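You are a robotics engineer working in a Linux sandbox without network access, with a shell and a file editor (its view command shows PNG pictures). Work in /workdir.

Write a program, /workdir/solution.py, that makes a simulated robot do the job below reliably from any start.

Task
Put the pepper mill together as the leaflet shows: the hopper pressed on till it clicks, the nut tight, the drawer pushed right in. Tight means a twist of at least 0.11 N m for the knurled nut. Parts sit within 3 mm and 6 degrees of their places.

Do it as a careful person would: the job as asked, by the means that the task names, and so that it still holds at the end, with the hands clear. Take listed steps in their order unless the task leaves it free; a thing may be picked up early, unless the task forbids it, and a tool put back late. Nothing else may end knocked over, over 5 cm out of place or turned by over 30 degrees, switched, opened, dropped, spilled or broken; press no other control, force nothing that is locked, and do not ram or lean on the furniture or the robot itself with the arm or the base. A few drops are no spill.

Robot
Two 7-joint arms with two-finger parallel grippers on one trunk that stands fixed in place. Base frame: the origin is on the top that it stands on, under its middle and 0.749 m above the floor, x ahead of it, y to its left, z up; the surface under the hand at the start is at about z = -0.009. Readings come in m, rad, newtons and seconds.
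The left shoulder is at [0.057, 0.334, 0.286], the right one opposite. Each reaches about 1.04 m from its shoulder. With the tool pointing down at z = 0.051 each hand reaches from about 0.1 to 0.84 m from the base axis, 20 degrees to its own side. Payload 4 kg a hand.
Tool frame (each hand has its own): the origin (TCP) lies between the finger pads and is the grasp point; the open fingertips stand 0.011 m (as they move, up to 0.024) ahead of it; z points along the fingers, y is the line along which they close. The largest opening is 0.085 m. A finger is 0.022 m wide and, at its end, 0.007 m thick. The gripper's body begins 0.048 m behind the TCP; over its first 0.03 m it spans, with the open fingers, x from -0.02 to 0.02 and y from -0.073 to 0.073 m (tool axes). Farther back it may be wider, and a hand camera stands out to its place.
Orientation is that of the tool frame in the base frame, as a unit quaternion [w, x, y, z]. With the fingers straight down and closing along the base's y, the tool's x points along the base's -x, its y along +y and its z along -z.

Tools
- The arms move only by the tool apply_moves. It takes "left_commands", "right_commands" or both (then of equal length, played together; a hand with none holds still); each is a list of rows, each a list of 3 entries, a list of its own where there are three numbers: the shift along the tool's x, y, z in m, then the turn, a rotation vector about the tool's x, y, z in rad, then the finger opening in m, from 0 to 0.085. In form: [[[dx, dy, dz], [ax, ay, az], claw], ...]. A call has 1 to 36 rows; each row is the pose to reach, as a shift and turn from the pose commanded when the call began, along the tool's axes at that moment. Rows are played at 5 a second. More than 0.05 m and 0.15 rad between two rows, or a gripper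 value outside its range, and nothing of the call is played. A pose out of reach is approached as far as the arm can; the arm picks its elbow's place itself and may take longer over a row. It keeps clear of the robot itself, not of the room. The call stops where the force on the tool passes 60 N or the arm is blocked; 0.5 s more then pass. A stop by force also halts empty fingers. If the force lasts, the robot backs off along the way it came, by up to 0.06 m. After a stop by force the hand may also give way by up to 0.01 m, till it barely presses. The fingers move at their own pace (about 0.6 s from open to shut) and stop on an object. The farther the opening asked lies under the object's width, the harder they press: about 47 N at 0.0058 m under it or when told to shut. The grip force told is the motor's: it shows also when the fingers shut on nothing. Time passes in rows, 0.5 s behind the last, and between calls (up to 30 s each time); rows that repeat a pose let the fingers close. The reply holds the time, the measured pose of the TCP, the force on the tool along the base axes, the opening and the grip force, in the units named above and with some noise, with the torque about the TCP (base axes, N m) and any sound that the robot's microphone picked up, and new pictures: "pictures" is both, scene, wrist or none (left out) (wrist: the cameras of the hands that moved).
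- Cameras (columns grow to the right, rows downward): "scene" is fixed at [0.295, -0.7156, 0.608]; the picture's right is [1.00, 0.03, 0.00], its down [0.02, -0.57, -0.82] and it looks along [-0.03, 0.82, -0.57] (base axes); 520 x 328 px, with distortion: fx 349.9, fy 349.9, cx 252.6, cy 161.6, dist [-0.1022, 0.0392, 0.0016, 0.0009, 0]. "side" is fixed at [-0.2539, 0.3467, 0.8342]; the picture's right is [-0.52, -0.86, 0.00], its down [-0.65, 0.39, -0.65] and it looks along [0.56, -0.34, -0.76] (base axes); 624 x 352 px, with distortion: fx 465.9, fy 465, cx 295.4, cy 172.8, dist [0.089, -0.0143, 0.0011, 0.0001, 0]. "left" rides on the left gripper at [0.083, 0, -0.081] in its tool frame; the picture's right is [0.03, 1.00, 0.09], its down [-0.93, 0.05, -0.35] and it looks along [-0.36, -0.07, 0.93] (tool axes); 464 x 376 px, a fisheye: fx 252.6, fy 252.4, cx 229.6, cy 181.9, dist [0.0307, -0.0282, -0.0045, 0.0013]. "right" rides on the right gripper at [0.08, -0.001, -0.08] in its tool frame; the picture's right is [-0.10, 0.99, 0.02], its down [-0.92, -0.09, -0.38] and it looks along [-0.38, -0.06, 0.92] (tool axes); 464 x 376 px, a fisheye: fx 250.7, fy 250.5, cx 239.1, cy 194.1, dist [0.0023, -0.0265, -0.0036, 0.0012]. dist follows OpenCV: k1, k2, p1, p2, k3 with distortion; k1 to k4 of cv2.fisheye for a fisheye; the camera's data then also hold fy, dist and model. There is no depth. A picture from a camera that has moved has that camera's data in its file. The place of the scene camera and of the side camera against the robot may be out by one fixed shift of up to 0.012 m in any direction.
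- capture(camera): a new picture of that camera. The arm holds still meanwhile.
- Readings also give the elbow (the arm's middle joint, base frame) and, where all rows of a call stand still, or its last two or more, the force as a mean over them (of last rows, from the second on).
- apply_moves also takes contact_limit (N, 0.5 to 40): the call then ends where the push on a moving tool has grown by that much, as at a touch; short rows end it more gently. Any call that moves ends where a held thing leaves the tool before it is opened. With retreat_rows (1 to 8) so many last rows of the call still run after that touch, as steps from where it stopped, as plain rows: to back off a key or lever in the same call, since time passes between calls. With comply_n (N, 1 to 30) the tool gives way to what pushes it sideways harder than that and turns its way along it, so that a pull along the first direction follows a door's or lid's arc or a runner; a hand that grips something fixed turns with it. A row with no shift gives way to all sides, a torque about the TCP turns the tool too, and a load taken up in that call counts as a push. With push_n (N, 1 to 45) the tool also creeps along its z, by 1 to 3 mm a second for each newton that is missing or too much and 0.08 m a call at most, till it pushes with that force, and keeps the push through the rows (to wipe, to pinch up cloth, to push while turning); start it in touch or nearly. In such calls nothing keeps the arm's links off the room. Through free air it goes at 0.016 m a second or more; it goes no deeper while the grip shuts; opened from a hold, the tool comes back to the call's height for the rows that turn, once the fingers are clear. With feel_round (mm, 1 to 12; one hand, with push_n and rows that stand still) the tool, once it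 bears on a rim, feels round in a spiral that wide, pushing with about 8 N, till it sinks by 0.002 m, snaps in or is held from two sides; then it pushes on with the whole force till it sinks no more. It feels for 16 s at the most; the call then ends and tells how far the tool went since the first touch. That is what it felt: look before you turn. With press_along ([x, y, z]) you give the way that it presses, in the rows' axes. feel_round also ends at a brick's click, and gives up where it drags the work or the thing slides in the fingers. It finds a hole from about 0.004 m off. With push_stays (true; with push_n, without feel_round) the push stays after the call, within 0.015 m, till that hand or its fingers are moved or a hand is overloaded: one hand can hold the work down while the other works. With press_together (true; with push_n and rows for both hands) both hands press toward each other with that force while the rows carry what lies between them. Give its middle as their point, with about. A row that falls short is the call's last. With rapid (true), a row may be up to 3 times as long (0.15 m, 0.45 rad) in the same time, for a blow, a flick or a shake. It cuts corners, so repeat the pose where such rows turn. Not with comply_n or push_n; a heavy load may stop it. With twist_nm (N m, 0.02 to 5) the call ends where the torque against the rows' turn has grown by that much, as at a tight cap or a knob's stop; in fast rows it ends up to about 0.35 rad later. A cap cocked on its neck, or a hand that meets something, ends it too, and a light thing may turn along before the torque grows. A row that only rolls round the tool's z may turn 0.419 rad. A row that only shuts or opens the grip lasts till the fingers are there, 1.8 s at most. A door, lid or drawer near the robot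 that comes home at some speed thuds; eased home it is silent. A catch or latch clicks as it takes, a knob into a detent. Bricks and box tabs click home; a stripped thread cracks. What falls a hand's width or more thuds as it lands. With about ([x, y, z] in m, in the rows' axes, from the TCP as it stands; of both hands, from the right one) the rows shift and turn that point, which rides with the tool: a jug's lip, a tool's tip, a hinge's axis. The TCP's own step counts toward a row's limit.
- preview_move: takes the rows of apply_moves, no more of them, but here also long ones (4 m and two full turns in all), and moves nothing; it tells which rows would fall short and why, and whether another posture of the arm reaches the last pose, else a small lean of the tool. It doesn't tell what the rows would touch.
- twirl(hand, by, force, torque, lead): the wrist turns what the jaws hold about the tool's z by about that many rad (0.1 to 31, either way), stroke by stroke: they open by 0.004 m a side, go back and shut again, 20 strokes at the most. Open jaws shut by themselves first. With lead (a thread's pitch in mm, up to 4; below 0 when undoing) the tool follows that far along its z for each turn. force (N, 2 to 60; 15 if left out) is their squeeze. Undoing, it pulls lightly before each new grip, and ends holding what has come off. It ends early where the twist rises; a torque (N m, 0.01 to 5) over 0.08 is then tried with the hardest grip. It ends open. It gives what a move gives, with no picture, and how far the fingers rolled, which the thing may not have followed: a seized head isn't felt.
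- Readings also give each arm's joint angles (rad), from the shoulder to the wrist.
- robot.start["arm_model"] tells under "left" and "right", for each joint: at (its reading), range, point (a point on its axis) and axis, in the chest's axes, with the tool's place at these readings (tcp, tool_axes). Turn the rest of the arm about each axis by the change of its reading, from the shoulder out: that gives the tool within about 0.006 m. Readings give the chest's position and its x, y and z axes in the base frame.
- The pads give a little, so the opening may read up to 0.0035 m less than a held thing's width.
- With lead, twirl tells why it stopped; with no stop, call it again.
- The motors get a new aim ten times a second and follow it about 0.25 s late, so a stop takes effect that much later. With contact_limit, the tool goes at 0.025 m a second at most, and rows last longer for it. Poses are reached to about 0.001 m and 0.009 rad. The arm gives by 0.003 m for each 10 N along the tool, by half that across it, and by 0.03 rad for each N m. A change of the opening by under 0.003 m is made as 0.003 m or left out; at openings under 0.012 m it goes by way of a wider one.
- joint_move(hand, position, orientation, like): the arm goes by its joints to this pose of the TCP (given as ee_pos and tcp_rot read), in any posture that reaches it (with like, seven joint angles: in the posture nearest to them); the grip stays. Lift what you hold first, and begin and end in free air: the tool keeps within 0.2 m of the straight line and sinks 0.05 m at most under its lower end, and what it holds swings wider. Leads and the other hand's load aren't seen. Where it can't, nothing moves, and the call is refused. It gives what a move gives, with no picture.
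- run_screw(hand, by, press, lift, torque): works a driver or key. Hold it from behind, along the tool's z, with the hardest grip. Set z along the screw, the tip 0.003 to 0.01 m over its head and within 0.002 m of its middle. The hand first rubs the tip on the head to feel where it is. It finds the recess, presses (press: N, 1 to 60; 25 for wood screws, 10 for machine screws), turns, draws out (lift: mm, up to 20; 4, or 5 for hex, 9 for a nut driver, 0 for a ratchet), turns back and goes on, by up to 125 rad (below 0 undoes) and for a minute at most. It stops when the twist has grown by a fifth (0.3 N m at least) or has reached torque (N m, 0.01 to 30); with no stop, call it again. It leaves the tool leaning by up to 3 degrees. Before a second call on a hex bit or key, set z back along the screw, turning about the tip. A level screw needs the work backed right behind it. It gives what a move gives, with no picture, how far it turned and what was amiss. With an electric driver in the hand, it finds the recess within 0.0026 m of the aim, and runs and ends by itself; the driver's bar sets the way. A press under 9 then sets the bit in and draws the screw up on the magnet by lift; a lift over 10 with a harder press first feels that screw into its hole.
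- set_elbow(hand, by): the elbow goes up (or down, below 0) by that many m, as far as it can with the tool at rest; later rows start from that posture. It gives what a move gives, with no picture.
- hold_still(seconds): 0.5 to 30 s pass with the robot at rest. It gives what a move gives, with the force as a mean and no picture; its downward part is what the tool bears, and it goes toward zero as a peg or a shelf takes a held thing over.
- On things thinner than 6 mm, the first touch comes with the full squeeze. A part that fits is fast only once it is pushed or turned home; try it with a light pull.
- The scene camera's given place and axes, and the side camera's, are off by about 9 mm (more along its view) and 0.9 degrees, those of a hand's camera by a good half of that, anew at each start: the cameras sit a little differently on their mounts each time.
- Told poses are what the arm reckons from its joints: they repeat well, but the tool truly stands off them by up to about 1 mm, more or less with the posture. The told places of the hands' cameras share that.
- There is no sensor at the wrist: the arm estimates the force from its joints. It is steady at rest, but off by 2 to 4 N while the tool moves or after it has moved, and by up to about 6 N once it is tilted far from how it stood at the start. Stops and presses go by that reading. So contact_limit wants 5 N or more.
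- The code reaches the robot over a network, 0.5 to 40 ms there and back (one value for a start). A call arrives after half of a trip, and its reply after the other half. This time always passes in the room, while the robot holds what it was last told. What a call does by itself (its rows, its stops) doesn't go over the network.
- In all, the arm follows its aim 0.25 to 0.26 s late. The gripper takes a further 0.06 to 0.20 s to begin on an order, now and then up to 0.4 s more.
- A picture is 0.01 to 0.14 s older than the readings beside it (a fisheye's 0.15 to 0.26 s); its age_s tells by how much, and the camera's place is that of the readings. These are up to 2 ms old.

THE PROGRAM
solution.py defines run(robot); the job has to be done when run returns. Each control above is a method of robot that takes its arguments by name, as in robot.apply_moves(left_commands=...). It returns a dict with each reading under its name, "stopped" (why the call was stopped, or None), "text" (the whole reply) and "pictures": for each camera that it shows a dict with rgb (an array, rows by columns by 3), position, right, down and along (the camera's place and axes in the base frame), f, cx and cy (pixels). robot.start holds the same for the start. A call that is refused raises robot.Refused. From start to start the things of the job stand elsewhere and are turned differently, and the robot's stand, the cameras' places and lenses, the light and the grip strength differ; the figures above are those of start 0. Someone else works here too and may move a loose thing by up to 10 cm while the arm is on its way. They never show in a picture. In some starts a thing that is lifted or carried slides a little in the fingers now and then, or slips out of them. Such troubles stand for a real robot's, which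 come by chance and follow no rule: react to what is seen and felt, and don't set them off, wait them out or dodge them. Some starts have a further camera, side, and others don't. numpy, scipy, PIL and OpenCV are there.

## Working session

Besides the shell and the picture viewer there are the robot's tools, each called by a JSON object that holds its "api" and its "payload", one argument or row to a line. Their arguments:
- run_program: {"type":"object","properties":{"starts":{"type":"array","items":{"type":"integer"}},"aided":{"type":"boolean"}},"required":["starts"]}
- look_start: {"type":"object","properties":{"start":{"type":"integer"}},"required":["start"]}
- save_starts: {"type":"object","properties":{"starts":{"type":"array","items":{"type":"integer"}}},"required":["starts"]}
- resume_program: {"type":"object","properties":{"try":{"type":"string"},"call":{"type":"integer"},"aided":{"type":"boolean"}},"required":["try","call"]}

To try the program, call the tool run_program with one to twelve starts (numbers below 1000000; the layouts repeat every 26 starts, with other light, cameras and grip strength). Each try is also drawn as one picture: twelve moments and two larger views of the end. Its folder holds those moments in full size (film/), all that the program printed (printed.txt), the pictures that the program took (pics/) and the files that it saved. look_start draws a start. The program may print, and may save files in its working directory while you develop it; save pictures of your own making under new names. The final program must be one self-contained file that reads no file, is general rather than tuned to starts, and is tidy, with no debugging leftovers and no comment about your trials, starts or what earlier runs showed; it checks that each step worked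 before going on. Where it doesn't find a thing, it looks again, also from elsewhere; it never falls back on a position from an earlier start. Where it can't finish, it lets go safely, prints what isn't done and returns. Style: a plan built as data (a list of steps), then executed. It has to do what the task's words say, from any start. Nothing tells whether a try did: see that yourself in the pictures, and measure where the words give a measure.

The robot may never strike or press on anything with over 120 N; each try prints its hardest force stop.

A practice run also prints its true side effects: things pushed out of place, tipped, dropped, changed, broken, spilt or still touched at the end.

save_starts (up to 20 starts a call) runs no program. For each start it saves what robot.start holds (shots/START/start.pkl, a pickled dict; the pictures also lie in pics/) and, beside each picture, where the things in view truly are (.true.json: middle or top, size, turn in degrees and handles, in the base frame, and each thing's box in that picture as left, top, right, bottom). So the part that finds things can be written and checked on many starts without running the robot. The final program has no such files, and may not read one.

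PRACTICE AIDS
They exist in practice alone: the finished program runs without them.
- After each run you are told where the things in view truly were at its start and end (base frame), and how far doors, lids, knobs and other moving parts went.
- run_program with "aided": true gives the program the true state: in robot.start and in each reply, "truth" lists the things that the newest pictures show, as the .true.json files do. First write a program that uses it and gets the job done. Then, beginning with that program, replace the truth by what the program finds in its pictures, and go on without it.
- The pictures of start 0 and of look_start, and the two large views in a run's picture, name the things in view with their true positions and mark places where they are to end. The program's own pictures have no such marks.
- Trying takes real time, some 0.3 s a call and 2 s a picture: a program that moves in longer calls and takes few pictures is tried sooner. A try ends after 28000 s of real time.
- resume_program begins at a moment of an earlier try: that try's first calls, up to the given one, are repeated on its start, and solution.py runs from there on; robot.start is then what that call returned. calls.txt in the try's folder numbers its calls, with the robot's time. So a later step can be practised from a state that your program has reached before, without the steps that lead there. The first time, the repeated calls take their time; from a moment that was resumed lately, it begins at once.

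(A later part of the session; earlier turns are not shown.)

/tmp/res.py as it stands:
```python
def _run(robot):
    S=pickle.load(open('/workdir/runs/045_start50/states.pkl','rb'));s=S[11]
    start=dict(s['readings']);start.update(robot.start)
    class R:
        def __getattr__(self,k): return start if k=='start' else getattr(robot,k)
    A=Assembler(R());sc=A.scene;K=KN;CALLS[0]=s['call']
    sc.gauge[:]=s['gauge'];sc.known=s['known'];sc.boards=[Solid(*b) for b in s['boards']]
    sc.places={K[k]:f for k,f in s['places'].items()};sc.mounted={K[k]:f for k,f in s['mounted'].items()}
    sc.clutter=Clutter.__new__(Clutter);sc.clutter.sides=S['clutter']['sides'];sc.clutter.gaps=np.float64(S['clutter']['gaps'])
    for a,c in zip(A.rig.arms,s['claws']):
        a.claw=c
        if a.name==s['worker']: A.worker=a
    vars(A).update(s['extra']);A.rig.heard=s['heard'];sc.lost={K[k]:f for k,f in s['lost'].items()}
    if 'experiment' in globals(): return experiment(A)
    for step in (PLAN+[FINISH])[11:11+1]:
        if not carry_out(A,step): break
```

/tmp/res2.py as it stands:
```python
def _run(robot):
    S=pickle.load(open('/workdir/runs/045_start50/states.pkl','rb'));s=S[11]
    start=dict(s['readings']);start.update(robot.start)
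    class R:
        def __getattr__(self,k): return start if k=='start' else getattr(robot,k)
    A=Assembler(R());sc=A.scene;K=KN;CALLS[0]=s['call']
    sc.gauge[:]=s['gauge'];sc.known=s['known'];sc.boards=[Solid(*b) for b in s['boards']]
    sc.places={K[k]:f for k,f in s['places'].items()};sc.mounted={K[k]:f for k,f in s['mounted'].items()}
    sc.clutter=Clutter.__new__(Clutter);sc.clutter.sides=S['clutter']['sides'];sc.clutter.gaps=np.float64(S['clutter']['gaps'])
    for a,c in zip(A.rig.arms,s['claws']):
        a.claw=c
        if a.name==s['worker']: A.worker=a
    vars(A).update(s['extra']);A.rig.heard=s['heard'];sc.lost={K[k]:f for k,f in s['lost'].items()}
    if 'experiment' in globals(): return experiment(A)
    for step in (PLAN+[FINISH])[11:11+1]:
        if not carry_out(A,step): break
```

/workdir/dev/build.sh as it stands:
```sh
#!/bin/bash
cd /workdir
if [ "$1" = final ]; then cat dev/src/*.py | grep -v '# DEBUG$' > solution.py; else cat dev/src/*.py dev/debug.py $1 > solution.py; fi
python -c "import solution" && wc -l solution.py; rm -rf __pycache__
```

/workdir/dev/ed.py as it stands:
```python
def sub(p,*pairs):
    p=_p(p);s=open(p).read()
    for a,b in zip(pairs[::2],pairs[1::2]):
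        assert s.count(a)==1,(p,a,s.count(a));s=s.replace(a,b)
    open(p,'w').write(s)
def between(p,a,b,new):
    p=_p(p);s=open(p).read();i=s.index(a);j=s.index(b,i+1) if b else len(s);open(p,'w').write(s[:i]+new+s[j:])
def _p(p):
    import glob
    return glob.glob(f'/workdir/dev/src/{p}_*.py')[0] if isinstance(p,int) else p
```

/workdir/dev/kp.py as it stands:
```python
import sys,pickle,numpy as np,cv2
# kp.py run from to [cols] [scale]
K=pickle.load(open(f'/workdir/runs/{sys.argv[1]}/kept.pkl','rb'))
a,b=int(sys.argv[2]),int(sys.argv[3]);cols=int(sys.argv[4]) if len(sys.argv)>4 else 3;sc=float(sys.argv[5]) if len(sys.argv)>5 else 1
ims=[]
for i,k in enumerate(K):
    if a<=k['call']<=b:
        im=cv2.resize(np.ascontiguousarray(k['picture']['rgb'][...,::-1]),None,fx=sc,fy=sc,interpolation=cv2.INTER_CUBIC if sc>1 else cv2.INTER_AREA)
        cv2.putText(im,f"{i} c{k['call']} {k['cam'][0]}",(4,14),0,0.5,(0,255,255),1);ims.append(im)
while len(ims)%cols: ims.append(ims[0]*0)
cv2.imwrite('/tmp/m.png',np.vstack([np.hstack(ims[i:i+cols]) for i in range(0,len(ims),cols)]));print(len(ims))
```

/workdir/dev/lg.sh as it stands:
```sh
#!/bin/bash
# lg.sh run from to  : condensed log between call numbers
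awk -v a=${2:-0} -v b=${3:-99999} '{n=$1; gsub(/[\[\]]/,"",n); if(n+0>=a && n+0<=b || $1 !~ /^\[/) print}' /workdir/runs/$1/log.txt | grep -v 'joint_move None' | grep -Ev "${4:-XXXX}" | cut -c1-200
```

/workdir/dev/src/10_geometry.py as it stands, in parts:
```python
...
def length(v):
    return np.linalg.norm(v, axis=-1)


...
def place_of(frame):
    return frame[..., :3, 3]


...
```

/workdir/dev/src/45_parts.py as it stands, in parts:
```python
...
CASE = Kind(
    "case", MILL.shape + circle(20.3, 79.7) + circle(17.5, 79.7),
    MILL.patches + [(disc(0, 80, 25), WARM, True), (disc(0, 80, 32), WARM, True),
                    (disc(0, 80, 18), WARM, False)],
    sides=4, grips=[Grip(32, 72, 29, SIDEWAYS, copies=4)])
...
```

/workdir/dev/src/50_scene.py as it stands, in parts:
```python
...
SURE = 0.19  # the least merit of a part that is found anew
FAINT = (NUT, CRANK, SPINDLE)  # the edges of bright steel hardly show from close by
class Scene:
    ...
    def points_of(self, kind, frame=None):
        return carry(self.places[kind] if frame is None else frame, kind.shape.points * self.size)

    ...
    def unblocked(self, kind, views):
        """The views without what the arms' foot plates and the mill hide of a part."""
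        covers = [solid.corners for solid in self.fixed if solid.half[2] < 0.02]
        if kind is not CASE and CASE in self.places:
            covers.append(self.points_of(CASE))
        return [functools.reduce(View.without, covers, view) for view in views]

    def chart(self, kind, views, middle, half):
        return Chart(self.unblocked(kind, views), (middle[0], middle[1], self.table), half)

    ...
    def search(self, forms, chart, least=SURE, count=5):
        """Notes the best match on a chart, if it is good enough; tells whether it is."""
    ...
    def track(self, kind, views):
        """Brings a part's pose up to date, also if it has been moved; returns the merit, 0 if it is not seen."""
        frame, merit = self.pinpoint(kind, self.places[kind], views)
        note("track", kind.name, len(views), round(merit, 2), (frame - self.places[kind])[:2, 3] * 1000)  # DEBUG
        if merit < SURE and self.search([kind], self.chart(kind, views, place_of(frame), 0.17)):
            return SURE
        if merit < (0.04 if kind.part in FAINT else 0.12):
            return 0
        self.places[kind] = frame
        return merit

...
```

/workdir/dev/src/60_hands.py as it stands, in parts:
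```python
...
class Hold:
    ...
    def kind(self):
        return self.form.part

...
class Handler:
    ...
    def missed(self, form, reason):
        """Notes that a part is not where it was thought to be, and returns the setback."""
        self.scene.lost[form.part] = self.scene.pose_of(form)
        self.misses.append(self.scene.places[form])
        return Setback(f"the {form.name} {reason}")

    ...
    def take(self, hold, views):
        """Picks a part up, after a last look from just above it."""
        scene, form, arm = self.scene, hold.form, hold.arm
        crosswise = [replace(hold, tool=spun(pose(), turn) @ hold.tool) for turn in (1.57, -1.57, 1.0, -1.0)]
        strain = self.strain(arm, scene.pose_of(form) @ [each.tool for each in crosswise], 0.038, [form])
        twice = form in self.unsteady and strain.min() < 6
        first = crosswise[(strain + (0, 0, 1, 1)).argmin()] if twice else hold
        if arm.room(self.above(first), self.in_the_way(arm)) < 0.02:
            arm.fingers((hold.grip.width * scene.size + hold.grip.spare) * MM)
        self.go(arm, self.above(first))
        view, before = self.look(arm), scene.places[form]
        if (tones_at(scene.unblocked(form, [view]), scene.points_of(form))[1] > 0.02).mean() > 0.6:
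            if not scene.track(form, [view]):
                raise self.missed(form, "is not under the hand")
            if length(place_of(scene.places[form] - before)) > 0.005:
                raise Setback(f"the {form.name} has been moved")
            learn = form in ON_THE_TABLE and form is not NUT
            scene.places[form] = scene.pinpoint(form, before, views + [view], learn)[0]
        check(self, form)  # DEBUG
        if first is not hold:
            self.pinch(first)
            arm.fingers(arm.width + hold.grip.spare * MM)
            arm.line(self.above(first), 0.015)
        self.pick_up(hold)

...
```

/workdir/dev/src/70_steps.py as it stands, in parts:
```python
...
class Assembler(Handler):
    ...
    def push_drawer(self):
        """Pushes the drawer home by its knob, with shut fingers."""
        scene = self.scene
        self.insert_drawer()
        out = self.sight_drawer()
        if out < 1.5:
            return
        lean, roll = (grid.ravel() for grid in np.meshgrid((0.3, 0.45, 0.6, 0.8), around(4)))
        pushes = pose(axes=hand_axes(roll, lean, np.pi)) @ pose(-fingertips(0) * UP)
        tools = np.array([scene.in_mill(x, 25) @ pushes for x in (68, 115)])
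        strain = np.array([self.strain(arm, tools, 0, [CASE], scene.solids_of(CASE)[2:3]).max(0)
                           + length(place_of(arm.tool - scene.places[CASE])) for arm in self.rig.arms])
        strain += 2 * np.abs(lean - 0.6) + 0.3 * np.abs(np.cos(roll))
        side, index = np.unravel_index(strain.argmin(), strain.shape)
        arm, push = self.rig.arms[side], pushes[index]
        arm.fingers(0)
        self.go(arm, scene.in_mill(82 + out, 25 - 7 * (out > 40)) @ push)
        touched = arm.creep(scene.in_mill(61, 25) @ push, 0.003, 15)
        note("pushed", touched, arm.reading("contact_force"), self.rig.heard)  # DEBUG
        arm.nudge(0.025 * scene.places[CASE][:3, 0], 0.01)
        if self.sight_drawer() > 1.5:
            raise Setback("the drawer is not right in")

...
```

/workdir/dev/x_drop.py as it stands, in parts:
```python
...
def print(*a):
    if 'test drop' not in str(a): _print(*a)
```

```bash
cd /workdir/dev; ./lg.sh 048_start59 | cut -c1-140; ./resume.sh runs/045_start50 11 11
```

```text
[850] == the drawer in its opening 1423.3 850
[850] shove case 6.154524676536742 right [-0.05  0.03  0.  ]
[883] search case [[0.41, 0.05, 0.04]]
[889] track case 1 0.57 [-1.79  0.83]
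[889]   err case [-0.19 -0.24 -0.17] -0.4
[889] front 1.0833180735627217
[889] hold drawer ('left', 0.3, 62.5, 0.0) 4.68
[901] track drawer 2 0.29 [-1.61 -0.14]
[901] hold drawer ('left', 0.3, 62.5, 0.0) 4.78
[907] track drawer 1 0.3 [ 2.27 -0.05]
[907]   err drawer [ 0.33 -0.38  0.12] 0.6
[913] grip drawer 62.3 62.2 [ 0.59 -0.7  -0.16]
[914] bias [-1.11  0.34  0.34]
[920]   in hand 8 drawer [-0.81  0.22  0.17] tilt 0
[920] load drawer -0.5 0.4 0.56 0.56
[920] still there 0.47176921008237316 [ 2.56  1.28 -0.  ]
[923]   in hand 9 drawer [-0.8  -0.62  0.71] tilt 0
[923] load drawer -0.3 0.1 0.63 0.63
[928] floor 0.8444498152526729 False
[936] == the drawer right in 1545.4 936
[944] track case 1 0.57 [-1.18 -1.72]
[944]   err case [-0.14 -1.35 -0.16] -0.7
[944] drawer 20 [0.22, 0.5, 0.51, 0.51] [33.39 -0.32 10.  ] 1.2746286995092162
[954] pushed False [-0.6  0.2 -0.4] 
[967] track case 1 0.56 [-4.85 -8.8 ]
[967]   err case [ 1.37 -0.75 -0.18] 0.2
[967] drawer 0 [0.38, 0.19, 0.22, 0.19] [ 5.58  0.33 10.  ] -0.46950575273558515
[967] == the hands clear 1591.0 967
[973] cpu 7.802925825999999
2419 solution.py
call 562
```

{"api": "resume_program", "payload": {
  "try": "045_start50",
  "call": 562,
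  "aided": true
}}

```text
start 50: the program ran to its end; ended at 1373 s after 395 calls; force stops 0; side effects: none; picture: runs/049_start50/film.png
truly, at the start (base frame, m): pepper mill case middle [0.437, -0.113, 0.031], turned 89.0 degrees; grinder spindle middle [0.443, -0.239, 0.043], turned 88.0 degrees; burr ring middle [0.326, -0.076, 0.001], turned 92.0 degrees; hopper lid middle [0.53, -0.071, -0.003], turned 24.0 degrees; crank middle [0.608, -0.256, 0.008], turned 172.0 degrees; pepper drawer middle [0.319, -0.203, 0.009], turned 64.0 degrees; brass hopper middle [0.041, -0.162, 0.008], turned -81.0 degrees; knurled nut middle [0.266, -0.043, 0.0], turned 29.0 degrees; spindle block middle [0.443, -0.239, 0.001], turned 12.0 degrees; pepper mill leaflet middle [0.442, 0.195, 0.116], turned 13.0 degrees; pillar candle middle [0.695, -0.009, 0.024], turned 46.0 degrees; brass finial middle [0.652, -0.166, 0.002], turned 38.0 degrees
truly, at the end (base frame, m): pepper mill case middle [0.438, -0.114, 0.031], turned 89.0 degrees; grinder spindle middle [0.439, -0.114, 0.086], turned 83.0 degrees; burr ring middle [0.439, -0.114, 0.07], turned 103.0 degrees; hopper lid middle [0.439, -0.114, 0.108], turned -1.0 degrees; crank middle [0.469, -0.119, 0.126], turned -6.0 degrees; pepper drawer middle [0.319, -0.203, 0.009], turned 64.0 degrees; brass hopper middle [0.439, -0.114, 0.086], turned -136.0 degrees; knurled nut middle [0.44, -0.114, 0.137], turned 1.0 degrees; spindle block middle [0.442, -0.238, 0.001], turned 12.0 degrees; brass finial middle [0.652, -0.166, 0.002], turned 38.0 degrees; pillar candle middle [0.695, -0.009, 0.024], turned 46.0 degrees; pepper mill leaflet middle [0.442, 0.195, 0.116], turned 13.0 degrees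; brass finial middle [0.716, -0.078, 0.002], turned 57.0 degrees; brass finial middle [0.733, -0.118, 0.002], turned -2.0 degrees; brass finial middle [0.749, -0.168, 0.002], turned 0.0 degrees; wide pane middle [0.802, -0.119, 0.058], turned 90.0 degrees
the nut on the thread: the part slipped out of the left hand
the nut on the thread: the nut has been moved
the nut on the thread: the nut has been moved
the nut on the thread: the nut is not where it was seen
the nut on the thread: the nut has been moved
```

```bash
cd /workdir/dev; sed -i 's/scene.in_mill(61, 25)/scene.in_mill(63, 25)/' src/70_steps.py; ./lg.sh 049_start50 0 9999 "in hand"| cut -c1-140
```

```text
[562] == the nut on the thread 812.9 562
[562] hold nut ('left', 0.0, 21.5, 0.0) 0.0
[571] track nut 2 0.29 [-0.2  -0.41]
[571]   stripes 0.0019
[571]   settle [('nut', 2, 0.28), ('nut#3', 5, 0.02)]
[571] hold nut ('left', 0.0, 21.5, 0.0) 0.0
[575] track nut 1 0.27 [0.5  1.36]
[575]   err nut [0.13 0.12 0.81] 
[581] grip nut 20.8 21.1 [ 0.22 -0.05  0.68]
[592] grip nut 20.8 21.1 [ 0.18  0.53 -0.42]
[593] bias [-0.85  0.26 -0.  ]
[594] hover 0.0 0.0 12 0
[597]   > apply_moves stopped in row 7 (left hand): the held thing left the tool; the commanded pose is now the measured one [] thud [ 0.36 
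[597] !! the part slipped out of the left hand
[597] == the nut on the thread 857.1 597
[613] search nut [[0.31, 0.01], [0.25, 0.02], [0.13, 0.09]]
[630] search nut [[0.14], [0.23], [0.04]]
[630]   stripes 0.0157
[630]   settle [('nut#2', 15, 0.27), ('nut#2', -164, 0.16)]
[630] hold nut ('left', 0.8, 21.5, 0.0) 0.18
[647] track nut 2 0.33 [0.44 0.03]
[647] hold nut ('left', 0.8, 21.5, 0.0) 0.18
[650]   stray left 0.174 [0.47 0.19 0.8  0.02 0.68 0.06 0.64] [0.39 0.22 0.53]
[656] track nut 1 0.13 [ 2.54 -4.47]
[656] search nut [[0.1, 0.0]]
[656] !! the nut has been moved
[656] == the nut on the thread 945.1 656
[656] hold nut ('left', 0.8, 21.5, 0.0) 0.17
[667] track nut 2 0.3 [-3.31  4.39]
[667] hold nut ('left', 0.8, 21.5, 0.0) 0.19
[670]   stray left 0.175 [0.48 0.18 0.81 0.02 0.69 0.08 0.64] [0.39 0.23 0.53]
[676] track nut 1 0.13 [-0.33  5.73]
[676] search nut [[0.29, 0.12]]
[676] !! the nut has been moved
[676] == the nut on the thread 974.3 676
[676] hold nut None 14.0
[676] hold nut ('left', 0.0, 21.5, 1.5) 1.33
[687] track nut 2 0.0 [2.83 9.31]
[687] search nut [[0.02, 0.01, 0.01]]
[687] !! the nut is not where it was seen
[687] == the nut on the thread 990.9 687
[702] search nut [[0.29, 0.03], [0.22, 0.03], [0.17, 0.12]]
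[724] search nut [[0.01], [0.01], [0.02, 0.01]]
[747] search nut [[0.15], [0.23], [0.03]]
[747]   stripes 0.0152
[747]   settle [('nut#2', 16, 0.26), ('nut#2', -164, 0.17)]
[747] hold nut ('left', 0.0, 18, 1.5) 1.54
[763] track nut 2 0.34 [0.54 0.36]
[763] hold nut ('left', 0.0, 18, 1.5) 1.54
[767] track nut 1 0.12 [-0.34 -0.92]
[767] search nut [[0.11, 0.03]]
[767]   err nut#2 [0.17 0.37 1.17] tilt 90 88
[773] grip nut 16.7 17.7 [0.63 0.22 0.47]
[774] bias [ 0.68 -0.31  0.  ]
[790] search nut [[0.26, 0.02], [0.18, 0.02], [0.1, 0.01]]
[806] search nut [[0.15], [0.15], [0.03, 0.03]]
[806]   stripes 0.0125
[806]   settle [('nut#2', 28, 0.25), ('nut#2', -152, 0.14)]
[806] hold nut ('left', 0.8, 21.5, 0.0) 0.0
[816] track nut 2 0.3 [0.08 0.26]
[816] hold nut ('left', 0.8, 21.5, 0.0) 0.0
[818]   stray left 0.145 [0.38 0.13 0.66 0.02 0.55 0.23 0.44] [0.4  0.24 0.51]
[821] track nut 1 0.1 [4.84 2.11]
[821] search nut [[0.09, 0.02, 0.02]]
[821] !! the nut has been moved
[821] == the nut on the thread 1182.8 821
[821] hold nut ('left', 0.8, 21.5, 0.0) 0.0
[832] track nut 2 0.24 [-4.45 -2.25]
[832] hold nut ('left', 0.8, 21.5, 0.0) 0.0
[835]   stray left 0.168 [0.45 0.17 0.78 0.02 0.73 0.09 0.63] [0.39 0.21 0.52]
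[841] track nut 1 0.09 [1.   0.34]
[841] search nut [[0.09, 0.04, 0.02]]
[841]   err nut#2 [-0.02  0.5   1.17] tilt 90 88
[847] table felt -0.75147757712914
[852] grip nut 20.8 21.1 [-0.42 -0.54 -0.04]
[853] bias [-0.71 -0.05 -0.73]
[873] search nut [[0.49, 0.0], [0.17, 0.01], [0.12, 0.08]]
[895] search nut [[0.28], [0.09], [0.07]]
[895]   stripes 0.0017
[895]   settle [('nut', -3, 0.28), ('nut#3', -1, 0.03)]
[895] hold nut ('left', 0.0, 21.5, 0.0) 0.0
[910] track nut 2 0.34 [ 1.09 -0.17]
[910]   stripes 0.0014
[910]   settle [('nut', -7, 0.34), ('nut#3', 2, 0.06)]
[910] hold nut ('left', 0.0, 21.5, 0.0) 0.0
[917] track nut 1 0.44 [-0.25 -0.52]
[917]   err nut [ 0.88 -0.04  1.19] 
[923] grip nut 20.5 21.1 [-0.21 -0.55  0.07]
[934] grip nut 20.8 21.1 [ 0.18 -1.08  0.67]
[935] bias [-0.25  0.79  0.  ]
[936] hover 0.0 0.0 13 1
[943] load nut 0.0 -0.0 0.58 0.58
[949] load nut -0.2 -0.0 0.71 0.71
[949] track case 1 0.37 [-0.09 -1.07]
[949]   err case [ 1.84 -0.22  1.16] -0.2
[955] lower nut [0. 0. 0.] 0.26 0.5 [-0.22 -0.22] [-0.5  0.7  1.2]
[957] cpu 20.085043626999997
```

```bash
cd /workdir/dev; cat > /tmp/e.py <<'E'
exec(open('/workdir/dev/ed.py').read())
sub(50,'''        if merit < SURE and self.search([kind], self.chart(kind, views, place_of(frame), 0.17)):
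            return SURE
        if merit < (0.04 if kind.part in FAINT else 0.12):
''','''        least = 0.04 if kind.part in FAINT else 0.12
        if merit < least + 0.05 and self.search([kind], self.chart(kind, views, place_of(frame), 0.17)):
            return SURE
        if merit < least:
''','''            covers.append(self.points_of(CASE))
''','''            covers.append(self.points_of(CASE))
            covers += [self.points_of(part, self.places[CASE] @ seat) for part, seat in self.mounted.items()]
''')
sub(60,'''            if not scene.track(form, [view]):
                raise self.missed(form, "is not under the hand")
            if length(place_of(scene.places[form] - before)) > 0.005:
''','''            merit = scene.track(form, [view])
            if not merit:
                raise self.missed(form, "is not under the hand")
            if length(place_of(scene.places[form] - before)) > (0.005 if merit > SURE else 0.011):
''')
E
python /tmp/e.py; ./build.sh; cat > judge.py <<'E'
import sys,pickle,glob,numpy as np
for d in sorted(glob.glob(f'/workdir/runs/{sys.argv[1]}_*')):
    print(d[14:],open(d+'/printed.txt').read().strip().split('\n')[-1][:100])
E
```

```text
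2406 solution.py
```

{"api": "run_program", "payload": {
  "starts": [46,47,51,54,60,61,62,63],
  "aided": true
}}

```text
start 46: the program ran to its end; ended at 1436 s after 895 calls; force stops 0; side effects: none; picture: runs/050_start46/film.png
truly, at the start (base frame, m): pepper mill case middle [0.33, 0.072, 0.036], turned 38.0 degrees; grinder spindle middle [0.161, 0.075, 0.048], turned -35.0 degrees; burr ring middle [0.351, 0.399, 0.007], turned -26.0 degrees; hopper lid middle [0.132, 0.181, 0.003], turned 105.0 degrees; crank middle [0.389, 0.196, 0.014], turned 109.0 degrees; pepper drawer middle [0.299, 0.208, 0.015], turned 83.0 degrees; brass hopper middle [0.181, 0.358, 0.014], turned -27.0 degrees; knurled nut middle [0.354, 0.275, 0.006], turned -125.0 degrees; pepper mill leaflet middle [0.595, 0.178, 0.14], turned -108.0 degrees; spindle block middle [0.161, 0.075, 0.007], turned -117.0 degrees; pillar candle middle [0.334, -0.228, 0.032], turned -100.0 degrees; brass finial middle [0.242, -0.18, 0.009], turned -71.0 degrees; brass finial middle [0.203, -0.157, 0.009], turned -80.0 degrees; brass finial middle [0.274, -0.216, 0.009], turned -51.0 degrees; brass finial middle [0.193, -0.202, 0.009], turned -82.0 degrees; wide pane middle [0.293, -0.306, 0.057], turned -43.0 degrees
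truly, at the end (base frame, m): pepper mill case middle [0.285, 0.056, 0.036], turned 125.0 degrees; grinder spindle middle [0.285, 0.056, 0.089], turned 37.0 degrees; burr ring middle [0.285, 0.056, 0.074], turned 57.0 degrees; hopper lid middle [0.285, 0.056, 0.111], turned -171.0 degrees; crank middle [0.268, 0.08, 0.131], turned 127.0 degrees; pepper drawer middle [0.297, 0.065, 0.024], turned 125.0 degrees; brass hopper middle [0.285, 0.056, 0.09], turned 52.0 degrees; knurled nut middle [0.285, 0.057, 0.134], turned -32.0 degrees
the nut on the thread: the part slipped out of the right hand
The pepper mill is put together.

start 47: the program ran to its end; ended at 3947 s after 2422 calls; force stops 0; side effects: mill ring on the floor; picture: runs/050_start47/film.png
truly, at the start (base frame, m): pepper mill case middle [0.117, -0.168, 0.033], turned 110.0 degrees; grinder spindle middle [0.175, -0.292, 0.045], turned -2.0 degrees; burr ring middle [0.338, 0.005, 0.003], turned -174.0 degrees; hopper lid middle [0.259, -0.123, -0.001], turned -178.0 degrees; crank middle [0.355, -0.295, 0.01], turned 172.0 degrees; pepper drawer middle [0.16, -0.009, 0.011], turned 34.0 degrees; brass hopper middle [0.049, 0.171, 0.01], turned -63.0 degrees; knurled nut middle [0.318, -0.226, 0.002], turned -19.0 degrees; pepper mill leaflet middle [0.563, -0.054, 0.135], turned -84.0 degrees; wide pane middle [0.361, -0.53, 0.054], turned -24.0 degrees; pillar candle middle [0.372, -0.419, 0.029], turned -87.0 degrees; wide pane middle [0.344, -0.567, 0.054], turned -24.0 degrees; narrow pane middle [0.327, -0.604, 0.054], turned -24.0 degrees; brass finial middle [0.313, -0.392, 0.004], turned -131.0 degrees; narrow pane middle [0.31, -0.641, 0.054], turned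 -24.0 degrees; brass finial middle [0.288, -0.478, 0.004], turned -73.0 degrees
truly, at the end (base frame, m): pepper mill case middle [0.325, 0.123, 0.033], turned -92.0 degrees; grinder spindle middle [0.325, 0.123, 0.088], turned -169.0 degrees; burr ring middle [-0.047, -2.584, -0.73], turned 129.0 degrees; hopper lid middle [0.259, -0.123, -0.001], turned -178.0 degrees; crank middle [0.355, -0.295, 0.01], turned 172.0 degrees; pepper drawer middle [0.247, -0.042, 0.011], turned 28.0 degrees; brass hopper middle [0.049, 0.171, 0.01], turned -63.0 degrees; knurled nut middle [0.318, -0.226, 0.002], turned -19.0 degrees
the burr ring in the case: the part slipped out of the right hand
the burr ring in the case: the burr ring was not found
the burr ring in the case: the burr ring was not found
the burr ring in the case: the burr ring was not found
the burr ring in the case: the burr ring was not found
the burr ring in the case: the burr ring was not found
the burr ring in the case: the burr ring was not found
the burr ring in the case: the burr ring was not found
the burr ring in the case: the burr ring was not found
the burr ring in the case: the burr ring was not found
the burr ring in the case: the burr ring was not found
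the burr ring in the case: the burr ring was not found
Not done: the burr ring in the case; the hopper on the case; the hopper clicked home; the lid on the hopper; the crank on the spindle's square; the crank seen on the spindle; the nut on the thread; the nut tight; the crank pointing as on the leaflet; the drawer in its opening; the drawer right in

start 51: the program ran to its end; ended at 1540 s after 931 calls; force stops 0; side effects: none; picture: runs/050_start51/film.png
truly, at the start (base frame, m): pepper mill case middle [0.658, -0.007, 0.033], turned 63.0 degrees; grinder spindle middle [0.407, 0.219, 0.045], turned 174.0 degrees; burr ring middle [0.478, 0.158, 0.004], turned -118.0 degrees; hopper lid middle [0.475, 0.065, 0.0], turned 86.0 degrees; crank middle [0.45, -0.053, 0.011], turned 26.0 degrees; pepper drawer middle [0.64, 0.125, 0.012], turned -155.0 degrees; brass hopper middle [0.897, 0.137, 0.011], turned -12.0 degrees; knurled nut middle [0.695, 0.288, 0.003], turned -73.0 degrees; spindle block middle [0.407, 0.219, 0.005], turned 157.0 degrees; pepper mill leaflet middle [0.546, -0.235, 0.124], turned 176.0 degrees; brass finial middle [0.243, 0.162, 0.006], turned 176.0 degrees; brass finial middle [0.244, 0.068, 0.006], turned -170.0 degrees; brass finial middle [0.154, 0.157, 0.006], turned 176.0 degrees
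truly, at the end (base frame, m): pepper mill case middle [0.587, -0.033, 0.033], turned 149.0 degrees; grinder spindle middle [0.587, -0.033, 0.087], turned 57.0 degrees; burr ring middle [0.587, -0.033, 0.071], turned -43.0 degrees; hopper lid middle [0.587, -0.033, 0.108], turned 168.0 degrees; crank middle [0.563, -0.018, 0.128], turned 147.0 degrees; pepper drawer middle [0.595, -0.021, 0.022], turned 149.0 degrees; brass hopper middle [0.587, -0.033, 0.087], turned -10.0 degrees; knurled nut middle [0.586, -0.033, 0.131], turned 147.0 degrees
the case in reach of both hands: the case was not where it had been seen
the lid on the hopper: the part slipped out of the left hand
The pepper mill is put together.

start 54: the program ran to its end; ended at 1528 s after 958 calls; force stops 0; side effects: none; picture: runs/050_start54/film.png
truly, at the start (base frame, m): pepper mill case middle [0.283, -0.009, 0.033], turned -105.0 degrees; grinder spindle middle [0.076, -0.109, 0.046], turned 142.0 degrees; burr ring middle [0.254, 0.22, 0.002], turned 100.0 degrees; hopper lid middle [0.111, 0.092, -0.002], turned -9.0 degrees; crank middle [0.369, -0.259, 0.009], turned 161.0 degrees; pepper drawer middle [0.284, 0.112, 0.011], turned -143.0 degrees; brass hopper middle [0.034, 0.173, 0.009], turned -130.0 degrees; knurled nut middle [0.23, 0.306, 0.001], turned 20.0 degrees; pepper mill leaflet middle [0.521, 0.129, 0.122], turned -70.0 degrees; pillar candle middle [0.366, -0.328, 0.027], turned -31.0 degrees; brass finial middle [0.279, -0.275, 0.002], turned -38.0 degrees; brass finial middle [0.179, -0.244, 0.002], turned -64.0 degrees; brass finial middle [0.239, -0.358, 0.002], turned -86.0 degrees; wide pane middle [0.241, -0.411, 0.058], turned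 4.0 degrees; brass finial middle [0.189, -0.362, 0.002], turned -86.0 degrees
truly, at the end (base frame, m): pepper mill case middle [0.253, -0.044, 0.033], turned 7.0 degrees; grinder spindle middle [0.254, -0.044, 0.091], turned 6.0 degrees; burr ring middle [0.253, -0.045, 0.074], turned 22.0 degrees; hopper lid middle [0.253, -0.044, 0.114], turned -108.0 degrees; crank middle [0.285, -0.041, 0.135], turned 6.0 degrees; pepper drawer middle [0.254, -0.06, 0.021], turned 7.0 degrees; brass hopper middle [0.253, -0.044, 0.091], turned -170.0 degrees; knurled nut middle [0.255, -0.045, 0.138], turned -72.0 degrees
the hopper clicked home: the hopper did not click
the crank on the spindle's square: the left hand touched something too early
the crank on the spindle's square: the part slipped out of the left hand
The pepper mill is put together.

start 60: the program ran to its end; ended at 1772 s after 1133 calls; force stops 0; side effects: none; picture: runs/050_start60/film.png
truly, at the start (base frame, m): pepper mill case middle [0.138, 0.205, 0.036], turned -150.0 degrees; grinder spindle middle [0.154, 0.034, 0.048], turned -30.0 degrees; burr ring middle [0.24, 0.28, 0.007], turned -4.0 degrees; hopper lid middle [0.252, -0.078, 0.003], turned -114.0 degrees; crank middle [0.367, -0.004, 0.014], turned -82.0 degrees; pepper drawer middle [0.328, 0.132, 0.015], turned -162.0 degrees; brass hopper middle [0.237, 0.443, 0.014], turned -161.0 degrees; knurled nut middle [0.289, 0.37, 0.006], turned 53.0 degrees; pepper mill leaflet middle [0.557, 0.108, 0.124], turned -97.0 degrees; spindle block middle [0.154, 0.034, 0.007], turned -104.0 degrees; brass finial middle [0.234, -0.211, 0.008], turned -87.0 degrees; brass finial middle [0.262, -0.273, 0.008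], turned -46.0 degrees; brass finial middle [0.155, -0.228, 0.008], turned -88.0 degrees; pillar candle middle [0.314, -0.309, 0.028], turned -63.0 degrees
truly, at the end (base frame, m): pepper mill case middle [0.429, -0.236, 0.036], turned -109.0 degrees; grinder spindle middle [0.429, -0.236, 0.091], turned 71.0 degrees; burr ring middle [0.43, -0.235, 0.075], turned 165.0 degrees; hopper lid middle [0.429, -0.236, 0.113], turned 31.0 degrees; crank middle [0.42, -0.264, 0.133], turned -109.0 degrees; pepper drawer middle [0.415, -0.231, 0.025], turned -109.0 degrees; brass hopper middle [0.429, -0.236, 0.092], turned -23.0 degrees; knurled nut middle [0.429, -0.237, 0.136], turned 177.0 degrees
the burr ring in the case: the burr ring is not between the fingers as it should be
the nut on the thread: the nut did not go into its seat
The pepper mill is put together.

start 61: the program ran to its end; ended at 1181 s after 721 calls; force stops 0; side effects: none; picture: runs/050_start61/film.png
truly, at the start (base frame, m): pepper mill case middle [0.347, -0.052, 0.034], turned 20.0 degrees; grinder spindle middle [0.524, -0.046, 0.046], turned -134.0 degrees; burr ring middle [0.216, -0.021, 0.004], turned 103.0 degrees; hopper lid middle [0.465, -0.232, -0.001], turned -54.0 degrees; crank middle [0.362, -0.203, 0.01], turned 66.0 degrees; pepper drawer middle [0.241, -0.109, 0.012], turned 117.0 degrees; brass hopper middle [0.117, -0.15, 0.01], turned -109.0 degrees; knurled nut middle [0.248, 0.028, 0.003], turned -104.0 degrees; pepper mill leaflet middle [0.431, 0.21, 0.135], turned -6.0 degrees; spindle block middle [0.524, -0.046, 0.004], turned -11.0 degrees; brass finial middle [0.612, -0.048, 0.004], turned 52.0 degrees; brass finial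 middle [0.646, -0.081, 0.004], turned 17.0 degrees; pillar candle middle [0.723, 0.038, 0.024], turned 23.0 degrees; brass finial middle [0.698, -0.054, 0.004], turned -1.0 degrees; wide pane middle [0.77, -0.049, 0.056], turned 92.0 degrees
truly, at the end (base frame, m): pepper mill case middle [0.345, -0.057, 0.034], turned 10.0 degrees; grinder spindle middle [0.345, -0.057, 0.09], turned -174.0 degrees; burr ring middle [0.345, -0.057, 0.074], turned 92.0 degrees; hopper lid middle [0.344, -0.057, 0.113], turned -71.0 degrees; crank middle [0.374, -0.053, 0.134], turned 8.0 degrees; pepper drawer middle [0.347, -0.073, 0.022], turned 10.0 degrees; brass hopper middle [0.345, -0.057, 0.091], turned 168.0 degrees; knurled nut middle [0.345, -0.056, 0.137], turned 171.0 degrees
the lid on the hopper: the lid has been moved
The pepper mill is put together.

start 62: the program ran to its end; ended at 1514 s after 883 calls; force stops 0; side effects: none; picture: runs/050_start62/film.png
truly, at the start (base frame, m): pepper mill case middle [0.306, -0.11, 0.029], turned -93.0 degrees; grinder spindle middle [0.521, -0.011, 0.041], turned -106.0 degrees; burr ring middle [0.421, -0.205, 0.0], turned -16.0 degrees; hopper lid middle [0.444, -0.021, -0.004], turned -139.0 degrees; crank middle [0.504, 0.091, 0.007], turned 116.0 degrees; pepper drawer middle [0.234, 0.049, 0.008], turned 37.0 degrees; brass hopper middle [0.174, -0.32, 0.007], turned -170.0 degrees; knurled nut middle [0.233, -0.202, -0.001], turned -137.0 degrees; spindle block middle [0.521, -0.011, 0.0], turned -11.0 degrees; pepper mill leaflet middle [0.462, 0.262, 0.129], turned 9.0 degrees; pillar candle middle [0.707, 0.025, 0.024], turned -36.0 degrees; brass finial middle [0.681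, -0.035, 0.0], turned 40.0 degrees; brass finial middle [0.688, -0.08, 0.0], turned -9.0 degrees
truly, at the end (base frame, m): pepper mill case middle [0.293, -0.089, 0.029], turned 40.0 degrees; grinder spindle middle [0.293, -0.089, 0.083], turned -139.0 degrees; burr ring middle [0.293, -0.09, 0.068], turned -60.0 degrees; hopper lid middle [0.293, -0.089, 0.105], turned 156.0 degrees; crank middle [0.315, -0.07, 0.125], turned 41.0 degrees; pepper drawer middle [0.302, -0.102, 0.017], turned 40.0 degrees; brass hopper middle [0.293, -0.089, 0.084], turned 122.0 degrees; knurled nut middle [0.294, -0.088, 0.128], turned -28.0 degrees
the case in reach of both hands: the case was not where it had been seen
The pepper mill is put together.

start 63: the program ran to its end; ended at 1241 s after 731 calls; force stops 0; side effects: none; picture: runs/050_start63/film.png
truly, at the start (base frame, m): pepper mill case middle [0.419, -0.033, 0.032], turned 49.0 degrees; grinder spindle middle [0.44, -0.184, 0.044], turned -47.0 degrees; burr ring middle [0.187, -0.209, 0.003], turned -46.0 degrees; hopper lid middle [0.424, -0.275, -0.001], turned -162.0 degrees; crank middle [0.589, -0.117, 0.01], turned 131.0 degrees; pepper drawer middle [0.325, -0.227, 0.011], turned -27.0 degrees; brass hopper middle [0.137, -0.125, 0.01], turned 148.0 degrees; knurled nut middle [0.215, -0.023, 0.002], turned 134.0 degrees; pepper mill leaflet middle [0.455, 0.181, 0.131], turned 13.0 degrees; spindle block middle [0.44, -0.184, 0.004], turned -11.0 degrees; brass finial middle [0.727, -0.188, 0.005], turned 45.0 degrees; brass finial middle [0.672, -0.135, 0.005], turned -17.0 degrees
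truly, at the end (base frame, m): pepper mill case middle [0.422, -0.037, 0.032], turned 42.0 degrees; grinder spindle middle [0.423, -0.037, 0.085], turned -51.0 degrees; burr ring middle [0.422, -0.036, 0.07], turned -61.0 degrees; hopper lid middle [0.422, -0.037, 0.107], turned 155.0 degrees; crank middle [0.444, -0.018, 0.127], turned 41.0 degrees; pepper drawer middle [0.433, -0.047, 0.021], turned 42.0 degrees; brass hopper middle [0.422, -0.037, 0.086], turned 137.0 degrees; knurled nut middle [0.423, -0.036, 0.129], turned -7.0 degrees
The pepper mill is put together.
```

```bash
cd /workdir/dev; grep -n -m1 -B14 "slipped" ../runs/050_start47/log.txt | cut -c1-220; echo; grep -B12 -A8 "did not click" ../runs/050_start54/log.txt | cut -c1-130;  grep -B10 -A4 "too early" ../runs/050_start54/log.txt | cut -c1-170; echo; grep -B7 "not between" ../runs/050_start60/log.txt | cut -c1-130; grep -B32 -A10 "did not go into" ../runs/050_start60/log.txt | cut -c1-110
```

```text
44-[188] load spindle 1.8 0.0 0.42 0.42
45-[188] track case 1 0.36 [-1.23 -2.49]
46-[188]   err case [-0.84 -2.86  0.59] 0.6
47-[194] lower spindle [0. 0. 0.] 1.05 -0.3 [0.48 0.3 ] [-1.7  0.9  3.2]
48-[196] == the burr ring in the case 302.2 196
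49-[196] hold burr ring ('right', 0.0, 32.5, 0.0) 0.0
50-[212] track burr ring 2 0.36 [-0.58  0.5 ]
51-[212] hold burr ring ('right', 0.0, 32.5, 0.0) 0.0
52-[216] track burr ring 1 0.46 [ 1.83 -1.3 ]
53-[216]   err burr ring [ 1.72 -0.22  0.27] 
54-[222] grip burr ring 32.4 31.8 [ 0.75 -0.32 -0.24]
55-[223] bias [-1.5   0.46 -0.  ]
56-[224] hover 0.0 0.0 15 3
57-[226]   > apply_moves stopped in row 4 (right hand): the held thing left the tool; the commanded pose is now the measured one [] thud [0.34 0.07 0.2 ] 344.8
58:[226] !! the part slipped out of the right hand

[289] track case 1 0.55 [-0.03 -0.81]
[289]   err case [ 0.27 -0.03  0.86] -0.0
[295] lower hopper [0. 0. 0.] 0.26 0.6 [-0.33  0.06] [-1.7 -0.6  0.7]
[297] == the hopper clicked home 450.1 297
[312] track case 1 0.55 [ 0.14 -0.83]
[312]   err case [0.   0.04 0.73] 0.3
[320] touch 113 1.2104608230988634 stopped in row 13 (left hand): the force on the tool changed by as much as was asked; the comma
[321] press 15  130.3 48.800000000000004
[322] press 25  128.0 50.4
[323] press 35  127.90000000000002 50.4
[324] press 45  127.7 50.4
[325]   > apply_moves stopped in row 4 (left hand): the held thing left the tool; the commanded pose is now the measured one []  4
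[326] !! the hopper did not click
[326] == the hopper clicked home 497.5 326
[335] track case 1 0.54 [-0.12 -0.22]
[335]   err case [ 0.41 -0.19  0.55] 0.3
[343] touch 113 1.6139407432200492 stopped in row 13 (left hand): the force on the tool changed by as much as was asked; the comma
[344] press 15  130.6 48.800000000000004
[345] press 25  130.70000000000002 47.300000000000004
[346]   > apply_moves None [] snap 526.7
[346] press 35 snap 129.39999999999998 48.0
[390] load lid -0.3 -0.0 0.22 0.2
[390] track case 1 0.53 [ 0.37 -1.09]
[390]   err case [ 0.77 -0.28  0.55] -0.3
[396] lower lid [0. 0. 0.] 0.0 0.3 [ 0.28 -0.61] [-1.2  0.   1.9]
[398] == the crank on the spindle's square 601.6 398
[398] hold crank ('left', 0.0, 20.5, 0.0) 7.58
[415] track crank 2 0.31 [-0.64  1.37]
[415] hold crank ('left', 0.0, 20.5, 0.0) 7.63
[423] track crank 1 0.33 [ 1.67 -0.69]
[423]   err crank [ 0.52 -0.17  0.03] -0.2
[425] !! the left hand touched something too early
[425] == the crank on the spindle's square 647.3 425
[425] hold crank ('left', 0.0, 20.5, 0.0) 7.58
[437] track crank 2 0.28 [-0.04 -0.18]
[437] hold crank ('left', 0.0, 20.5, 0.0) 7.57

[210] == the burr ring in the case 337.6 210
[210] hold burr ring ('right', 0.0, 32.5, 0.0) 0.5
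[227] track burr ring 2 0.33 [-0.12 -0.28]
[227] hold burr ring ('right', 0.0, 32.5, 0.0) 0.5
[230] track burr ring 1 0.41 [-0.08  0.83]
[230]   err burr ring [-0.09 -0.17  0.22] 
[236] grip burr ring 23.2 31.4 [-0.28  0.35 -0.38]
[236] !! the burr ring is not between the fingers as it should be
[759]   > apply_moves None ['left hand out of reach, approached as far as the arm can']  [ 0.44 -0.16  0.17] 1
[759] lower nut [-1.13  1.13  0.  ] 0.0 16.7 [18.15 65.39] [-0.6 -0.3 -0.7]
[761]   > apply_moves None ['left hand out of reach, approached as far as the arm can']  [ 0.44 -0.16  0.17] 1
[762]   > apply_moves None ['left hand out of reach, approached as far as the arm can']  [ 0.44 -0.16  0.17] 1
[763]   > apply_moves None ['left hand out of reach, approached as far as the arm can']  [ 0.44 -0.16  0.17] 1
[764]   > apply_moves None ['left hand out of reach, approached as far as the arm can']  [ 0.44 -0.16  0.17] 1
[765]   > apply_moves None ['left hand out of reach, approached as far as the arm can']  [ 0.44 -0.16  0.17] 1
[766]   > apply_moves None ['left hand out of reach, approached as far as the arm can']  [ 0.44 -0.16  0.17] 1
[766] lower nut [-1.6  0.   0. ] 0.0 16.7 [18.61 66.52] [-0.6 -0.2 -0.7]
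[768]   > apply_moves None ['left hand out of reach, approached as far as the arm can']  [ 0.44 -0.16  0.17] 1
[769]   > apply_moves None ['left hand out of reach, approached as far as the arm can']  [ 0.44 -0.16  0.17] 1
[770]   > apply_moves None ['left hand out of reach, approached as far as the arm can']  [ 0.44 -0.16  0.17] 1
[771]   > apply_moves None ['left hand out of reach, approached as far as the arm can']  [ 0.44 -0.16  0.17] 1
[772]   > apply_moves None ['left hand out of reach, approached as far as the arm can']  [ 0.44 -0.16  0.17] 1
[773]   > apply_moves None ['left hand out of reach, approached as far as the arm can']  [ 0.44 -0.16  0.17] 1
[773] lower nut [-1.13 -1.13  0.  ] 0.0 15.4 [18.45 67.85] [ 0.4 -0.4 -1.8]
[775]   > apply_moves None ['left hand out of reach, approached as far as the arm can']  [ 0.44 -0.16  0.17] 1
[776]   > apply_moves None ['left hand out of reach, approached as far as the arm can']  [ 0.44 -0.16  0.17] 1
[777]   > apply_moves None ['left hand out of reach, approached as far as the arm can']  [ 0.44 -0.16  0.17] 1
[778]   > apply_moves None ['left hand out of reach, approached as far as the arm can']  [ 0.44 -0.16  0.17] 1
[779]   > apply_moves None ['left hand out of reach, approached as far as the arm can']  [ 0.44 -0.16  0.17] 1
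[780]   > apply_moves None ['left hand out of reach, approached as far as the arm can']  [ 0.44 -0.16  0.17] 1
[780] lower nut [-0.  -1.6  0. ] 0.0 16.4 [17.31 68.22] [ 0.5 -0.3 -1.2]
[781]   in hand 86 nut [0.17 0.12 0.09] tilt 8
[781] load nut 0.1 -0.0 0.71 0.71
[783]   > apply_moves None ['left hand out of reach, approached as far as the arm can']  [ 0.44 -0.16  0.17] 1
[784]   > apply_moves None ['left hand out of reach, approached as far as the arm can']  [ 0.44 -0.16  0.17] 1
[785]   > apply_moves None ['left hand out of reach, approached as far as the arm can']  [ 0.44 -0.16  0.17] 1
[786]   > apply_moves None ['left hand out of reach, approached as far as the arm can']  [ 0.44 -0.16  0.17] 1
[787]   > apply_moves None ['left hand out of reach, approached as far as the arm can']  [ 0.44 -0.16  0.17] 1
[788]   > apply_moves None ['left hand out of reach, approached as far as the arm can']  [ 0.44 -0.16  0.17] 1
[788] lower nut [ 1.13 -1.13  0.  ] 0.0 16.4 [16.18 67.75] [ 0.5 -0.3 -1.2]
[789] !! the nut did not go into its seat
[789] == the nut on the thread 1084.2 789
[789] hover 0.0 0.0 12 0
[790]   > apply_moves None ['right hand out of reach, approached as far as the arm can']  [ 0.44 -0.16  0.17] 
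[795]   stray left 0.131 [0.33 0.16 0.93 0.03 0.76 0.16 0.37] [0.35 0.14 0.53]
[800]   in hand 87 nut [ 0.61 -0.39  0.03] tilt 0
[800] load nut 0.6 -0.0 0.64 0.64
[806]   in hand 88 nut [-0.51 -0.29 -0.27] tilt 1
[806] load nut 0.5 -0.0 0.61 0.6
[806] track case 1 0.42 [-1.14  0.68]
[806]   err case [-0.37  0.47 -0.17] 0.4
```

```bash
cd /workdir/dev; ./lg.sh 050_start60 100 215 | grep -E "places|hold"; ./lg.sh 050_start60 625 690 "in hand" | cut -c1-150 | head -24;./lg.sh 050_start60 236 290 | cut -c1-150 | head -20;  ./lg.sh 050_start54 437 500 | cut -c1-190 | head -14; grep -h "left the tool" ../runs/0[345]*/log.txt | grep thud | sed 's/.*stopped in row//; s/the held thing left the tool; the commanded pose is now the measured one//' | head -60;  python kp.py 050_start60 227 260
```

```text
[102] places [(array([0.14, 0.2 ]), 2.1, 122.44, 'right'), (array([ 0.42, -0.22]), 2.1, 2.03, 'left')]
[102] hold case ('right', 0.0, 32, 0.0) 0.0
[113] hold case ('right', 0.0, 32, 0.0) 0.0
[161] places [(array([ 0.43, -0.22]), 2.9, -1.02, 'left'), (array([ 0.42, -0.22]), 2.9, 0.48, 'left')]
[161] hold spindle in its block ('left', 0.0, 10, 0.0) 0.0
[174] hold spindle in its block ('left', 0.0, 10, 0.0) 0.0
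[210] hold burr ring ('right', 0.0, 32.5, 0.0) 0.5
[625] track nut 2 0.29 [0.42 0.39]
[625]   stripes 0.0027
[625]   settle [('nut', -5, 0.29), ('nut#3', -2, 0.07)]
[625] hold nut ('left', 0.0, 21.5, 0.0) 0.0
[633] track nut 1 0.42 [ 0.16 -0.33]
[633]   err nut [-0.53  0.23 -0.2 ] 
[639] grip nut 20.9 20.8 [-0.52 -0.37 -0.45]
[652] grip nut 20.3 20.8 [-0.57 -0.58  1.05]
[653] bias [ 0.6   1.01 -0.  ]
[654] hover 0.0 0.0 12 0
[658] load nut 0.3 0.0 0.63 0.63
[664] load nut 0.2 -0.0 0.63 0.63
[664] track case 1 0.25 [ 2.78 -1.39]
[678] search case [[0.48, 0.04, 0.04]]
[678]   err case [ 0.94 -0.28 -0.19] 0.6
[681]   > apply_moves None ['left hand out of reach, approached as far as the arm can']  [ 0.45 -0.16  0.25] 1003.1
[682]   > apply_moves None ['left hand out of reach, approached as far as the arm can']  [ 0.45 -0.16  0.25] 1003.8
[683]   > apply_moves None ['left hand out of reach, approached as far as the arm can']  [ 0.45 -0.16  0.25] 1004.6
[684]   > apply_moves None ['left hand out of reach, approached as far as the arm can']  [ 0.45 -0.16  0.25] 1005.3
[685]   > apply_moves None ['left hand out of reach, approached as far as the arm can']  [ 0.45 -0.16  0.25] 1006.0
[686]   > apply_moves None ['left hand out of reach, approached as far as the arm can']  [ 0.45 -0.16  0.25] 1006.9
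[686] lower nut [0. 0. 0.] 0.0 88.5 [17.71 67.12] [ 1.3  1.2 -1.6]
[688]   > apply_moves None ['left hand out of reach, approached as far as the arm can']  [ 0.45 -0.16  0.17] 1011.0
[689]   > apply_moves None ['left hand out of reach, approached as far as the arm can']  [ 0.45 -0.16  0.17] 1011.8
[236] grip burr ring 23.2 31.4 [-0.28  0.35 -0.38]
[236] !! the burr ring is not between the fingers as it should be
[236] == the burr ring in the case 378.0 236
[251] search burr ring [[0.47, 0.06], [0.2, 0.15]]
[274] search burr ring [[0.27], [0.1]]
[274] hold burr ring ('right', 0.0, 32.5, 0.0) 0.5
[283] track burr ring 2 0.35 [0.35 1.21]
[283] hold burr ring ('right', 0.0, 32.5, 0.0) 0.5
[286] track burr ring 1 0.4 [-0.46 -1.2 ]
[286]   err burr ring [-0.57  0.89 -0.31] 
[437] track crank 2 0.28 [-0.04 -0.18]
[437] hold crank ('left', 0.0, 20.5, 0.0) 7.57
[443] track crank 1 0.25 [-0.68  0.08]
[443]   err crank [ 0.32 -0.34 -0.  ] 0.1
[449] table felt 0.5317087716058856
[454] grip crank 20.8 21.0 [ 0.64  1.14 -0.33]
[455] bias [ 0.28 -0.45  0.  ]
[456]   > apply_moves stopped in row 3 (left hand): the held thing left the tool; the commanded pose is now the measured one []  [ 0.4  -0.27  0.05] 684.4
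[456] !! the part slipped out of the left hand
[456] == the crank on the spindle's square 684.4 456
[472] search crank [[0.2, 0.05], [0.14, 0.14], [0.14, 0.12], [0.11, 0.11], [0.16, 0.13], [0.13, 0.1]]
[493] search crank [[0.3], [0.04], [0.07], [0.06], [0.08], [0.06]]
[493] hold crank ('left', 0.0, 20.5, 0.0) 7.59
 8 (left hand):  [] thud [0.38 0.38 0.33] 377.6
 5 (right hand):  [] thud [0.16 0.21 0.2 ] 1127.2
 5 (right hand):  [] thud [0.38 0.28 0.18] 392.2
 5 (right hand):  [] thud [0.39 0.28 0.2 ] 482.1
 8 (right hand):  [] thud [0.27 0.08 0.2 ] 665.3
 5 (right hand):  [] thud [0.05 0.13 0.2 ] 316.6
 6 (left hand):  [] thud [ 0.27 -0.02  0.2 ] 1094.2
 5 (right hand):  [] thud [0.15 0.19 0.2 ] 434.6
 9 (left hand):  [] thud [ 0.3  -0.19  0.2 ] 656.0
 4 (right hand):  [] thud [ 0.58 -0.11  0.16] 1464.1
 4 (right hand):  [] thud, thud [ 0.64 -0.32  0.2 ] 1137.5
 8 (left hand):  [] thud [ 0.27 -0.07  0.2 ] 353.7
 8 (left hand):  [] thud [ 0.47 -0.22  0.12] 1770.9
 5 (right hand):  [] thud [0.33 0.29 0.2 ] 587.7
 5 (left hand):  [] thud [0.32 0.35 0.2 ] 570.9
[567]   > joint_move stopped (left hand):  [] thud [0.32 0.35 0.19] 832.6
 6 (left hand):  [] thud [ 0.36 -0.09  0.2 ] 859.9
 6 (right hand):  [] thud [0.27 0.3  0.14] 525.5
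 5 (right hand):  [] thud [0.19 0.03 0.2 ] 1008.7
 7 (left hand):  [] thud [ 0.36 -0.09  0.21] 857.1
 4 (right hand):  [] thud [0.34 0.07 0.2 ] 344.8
6
```

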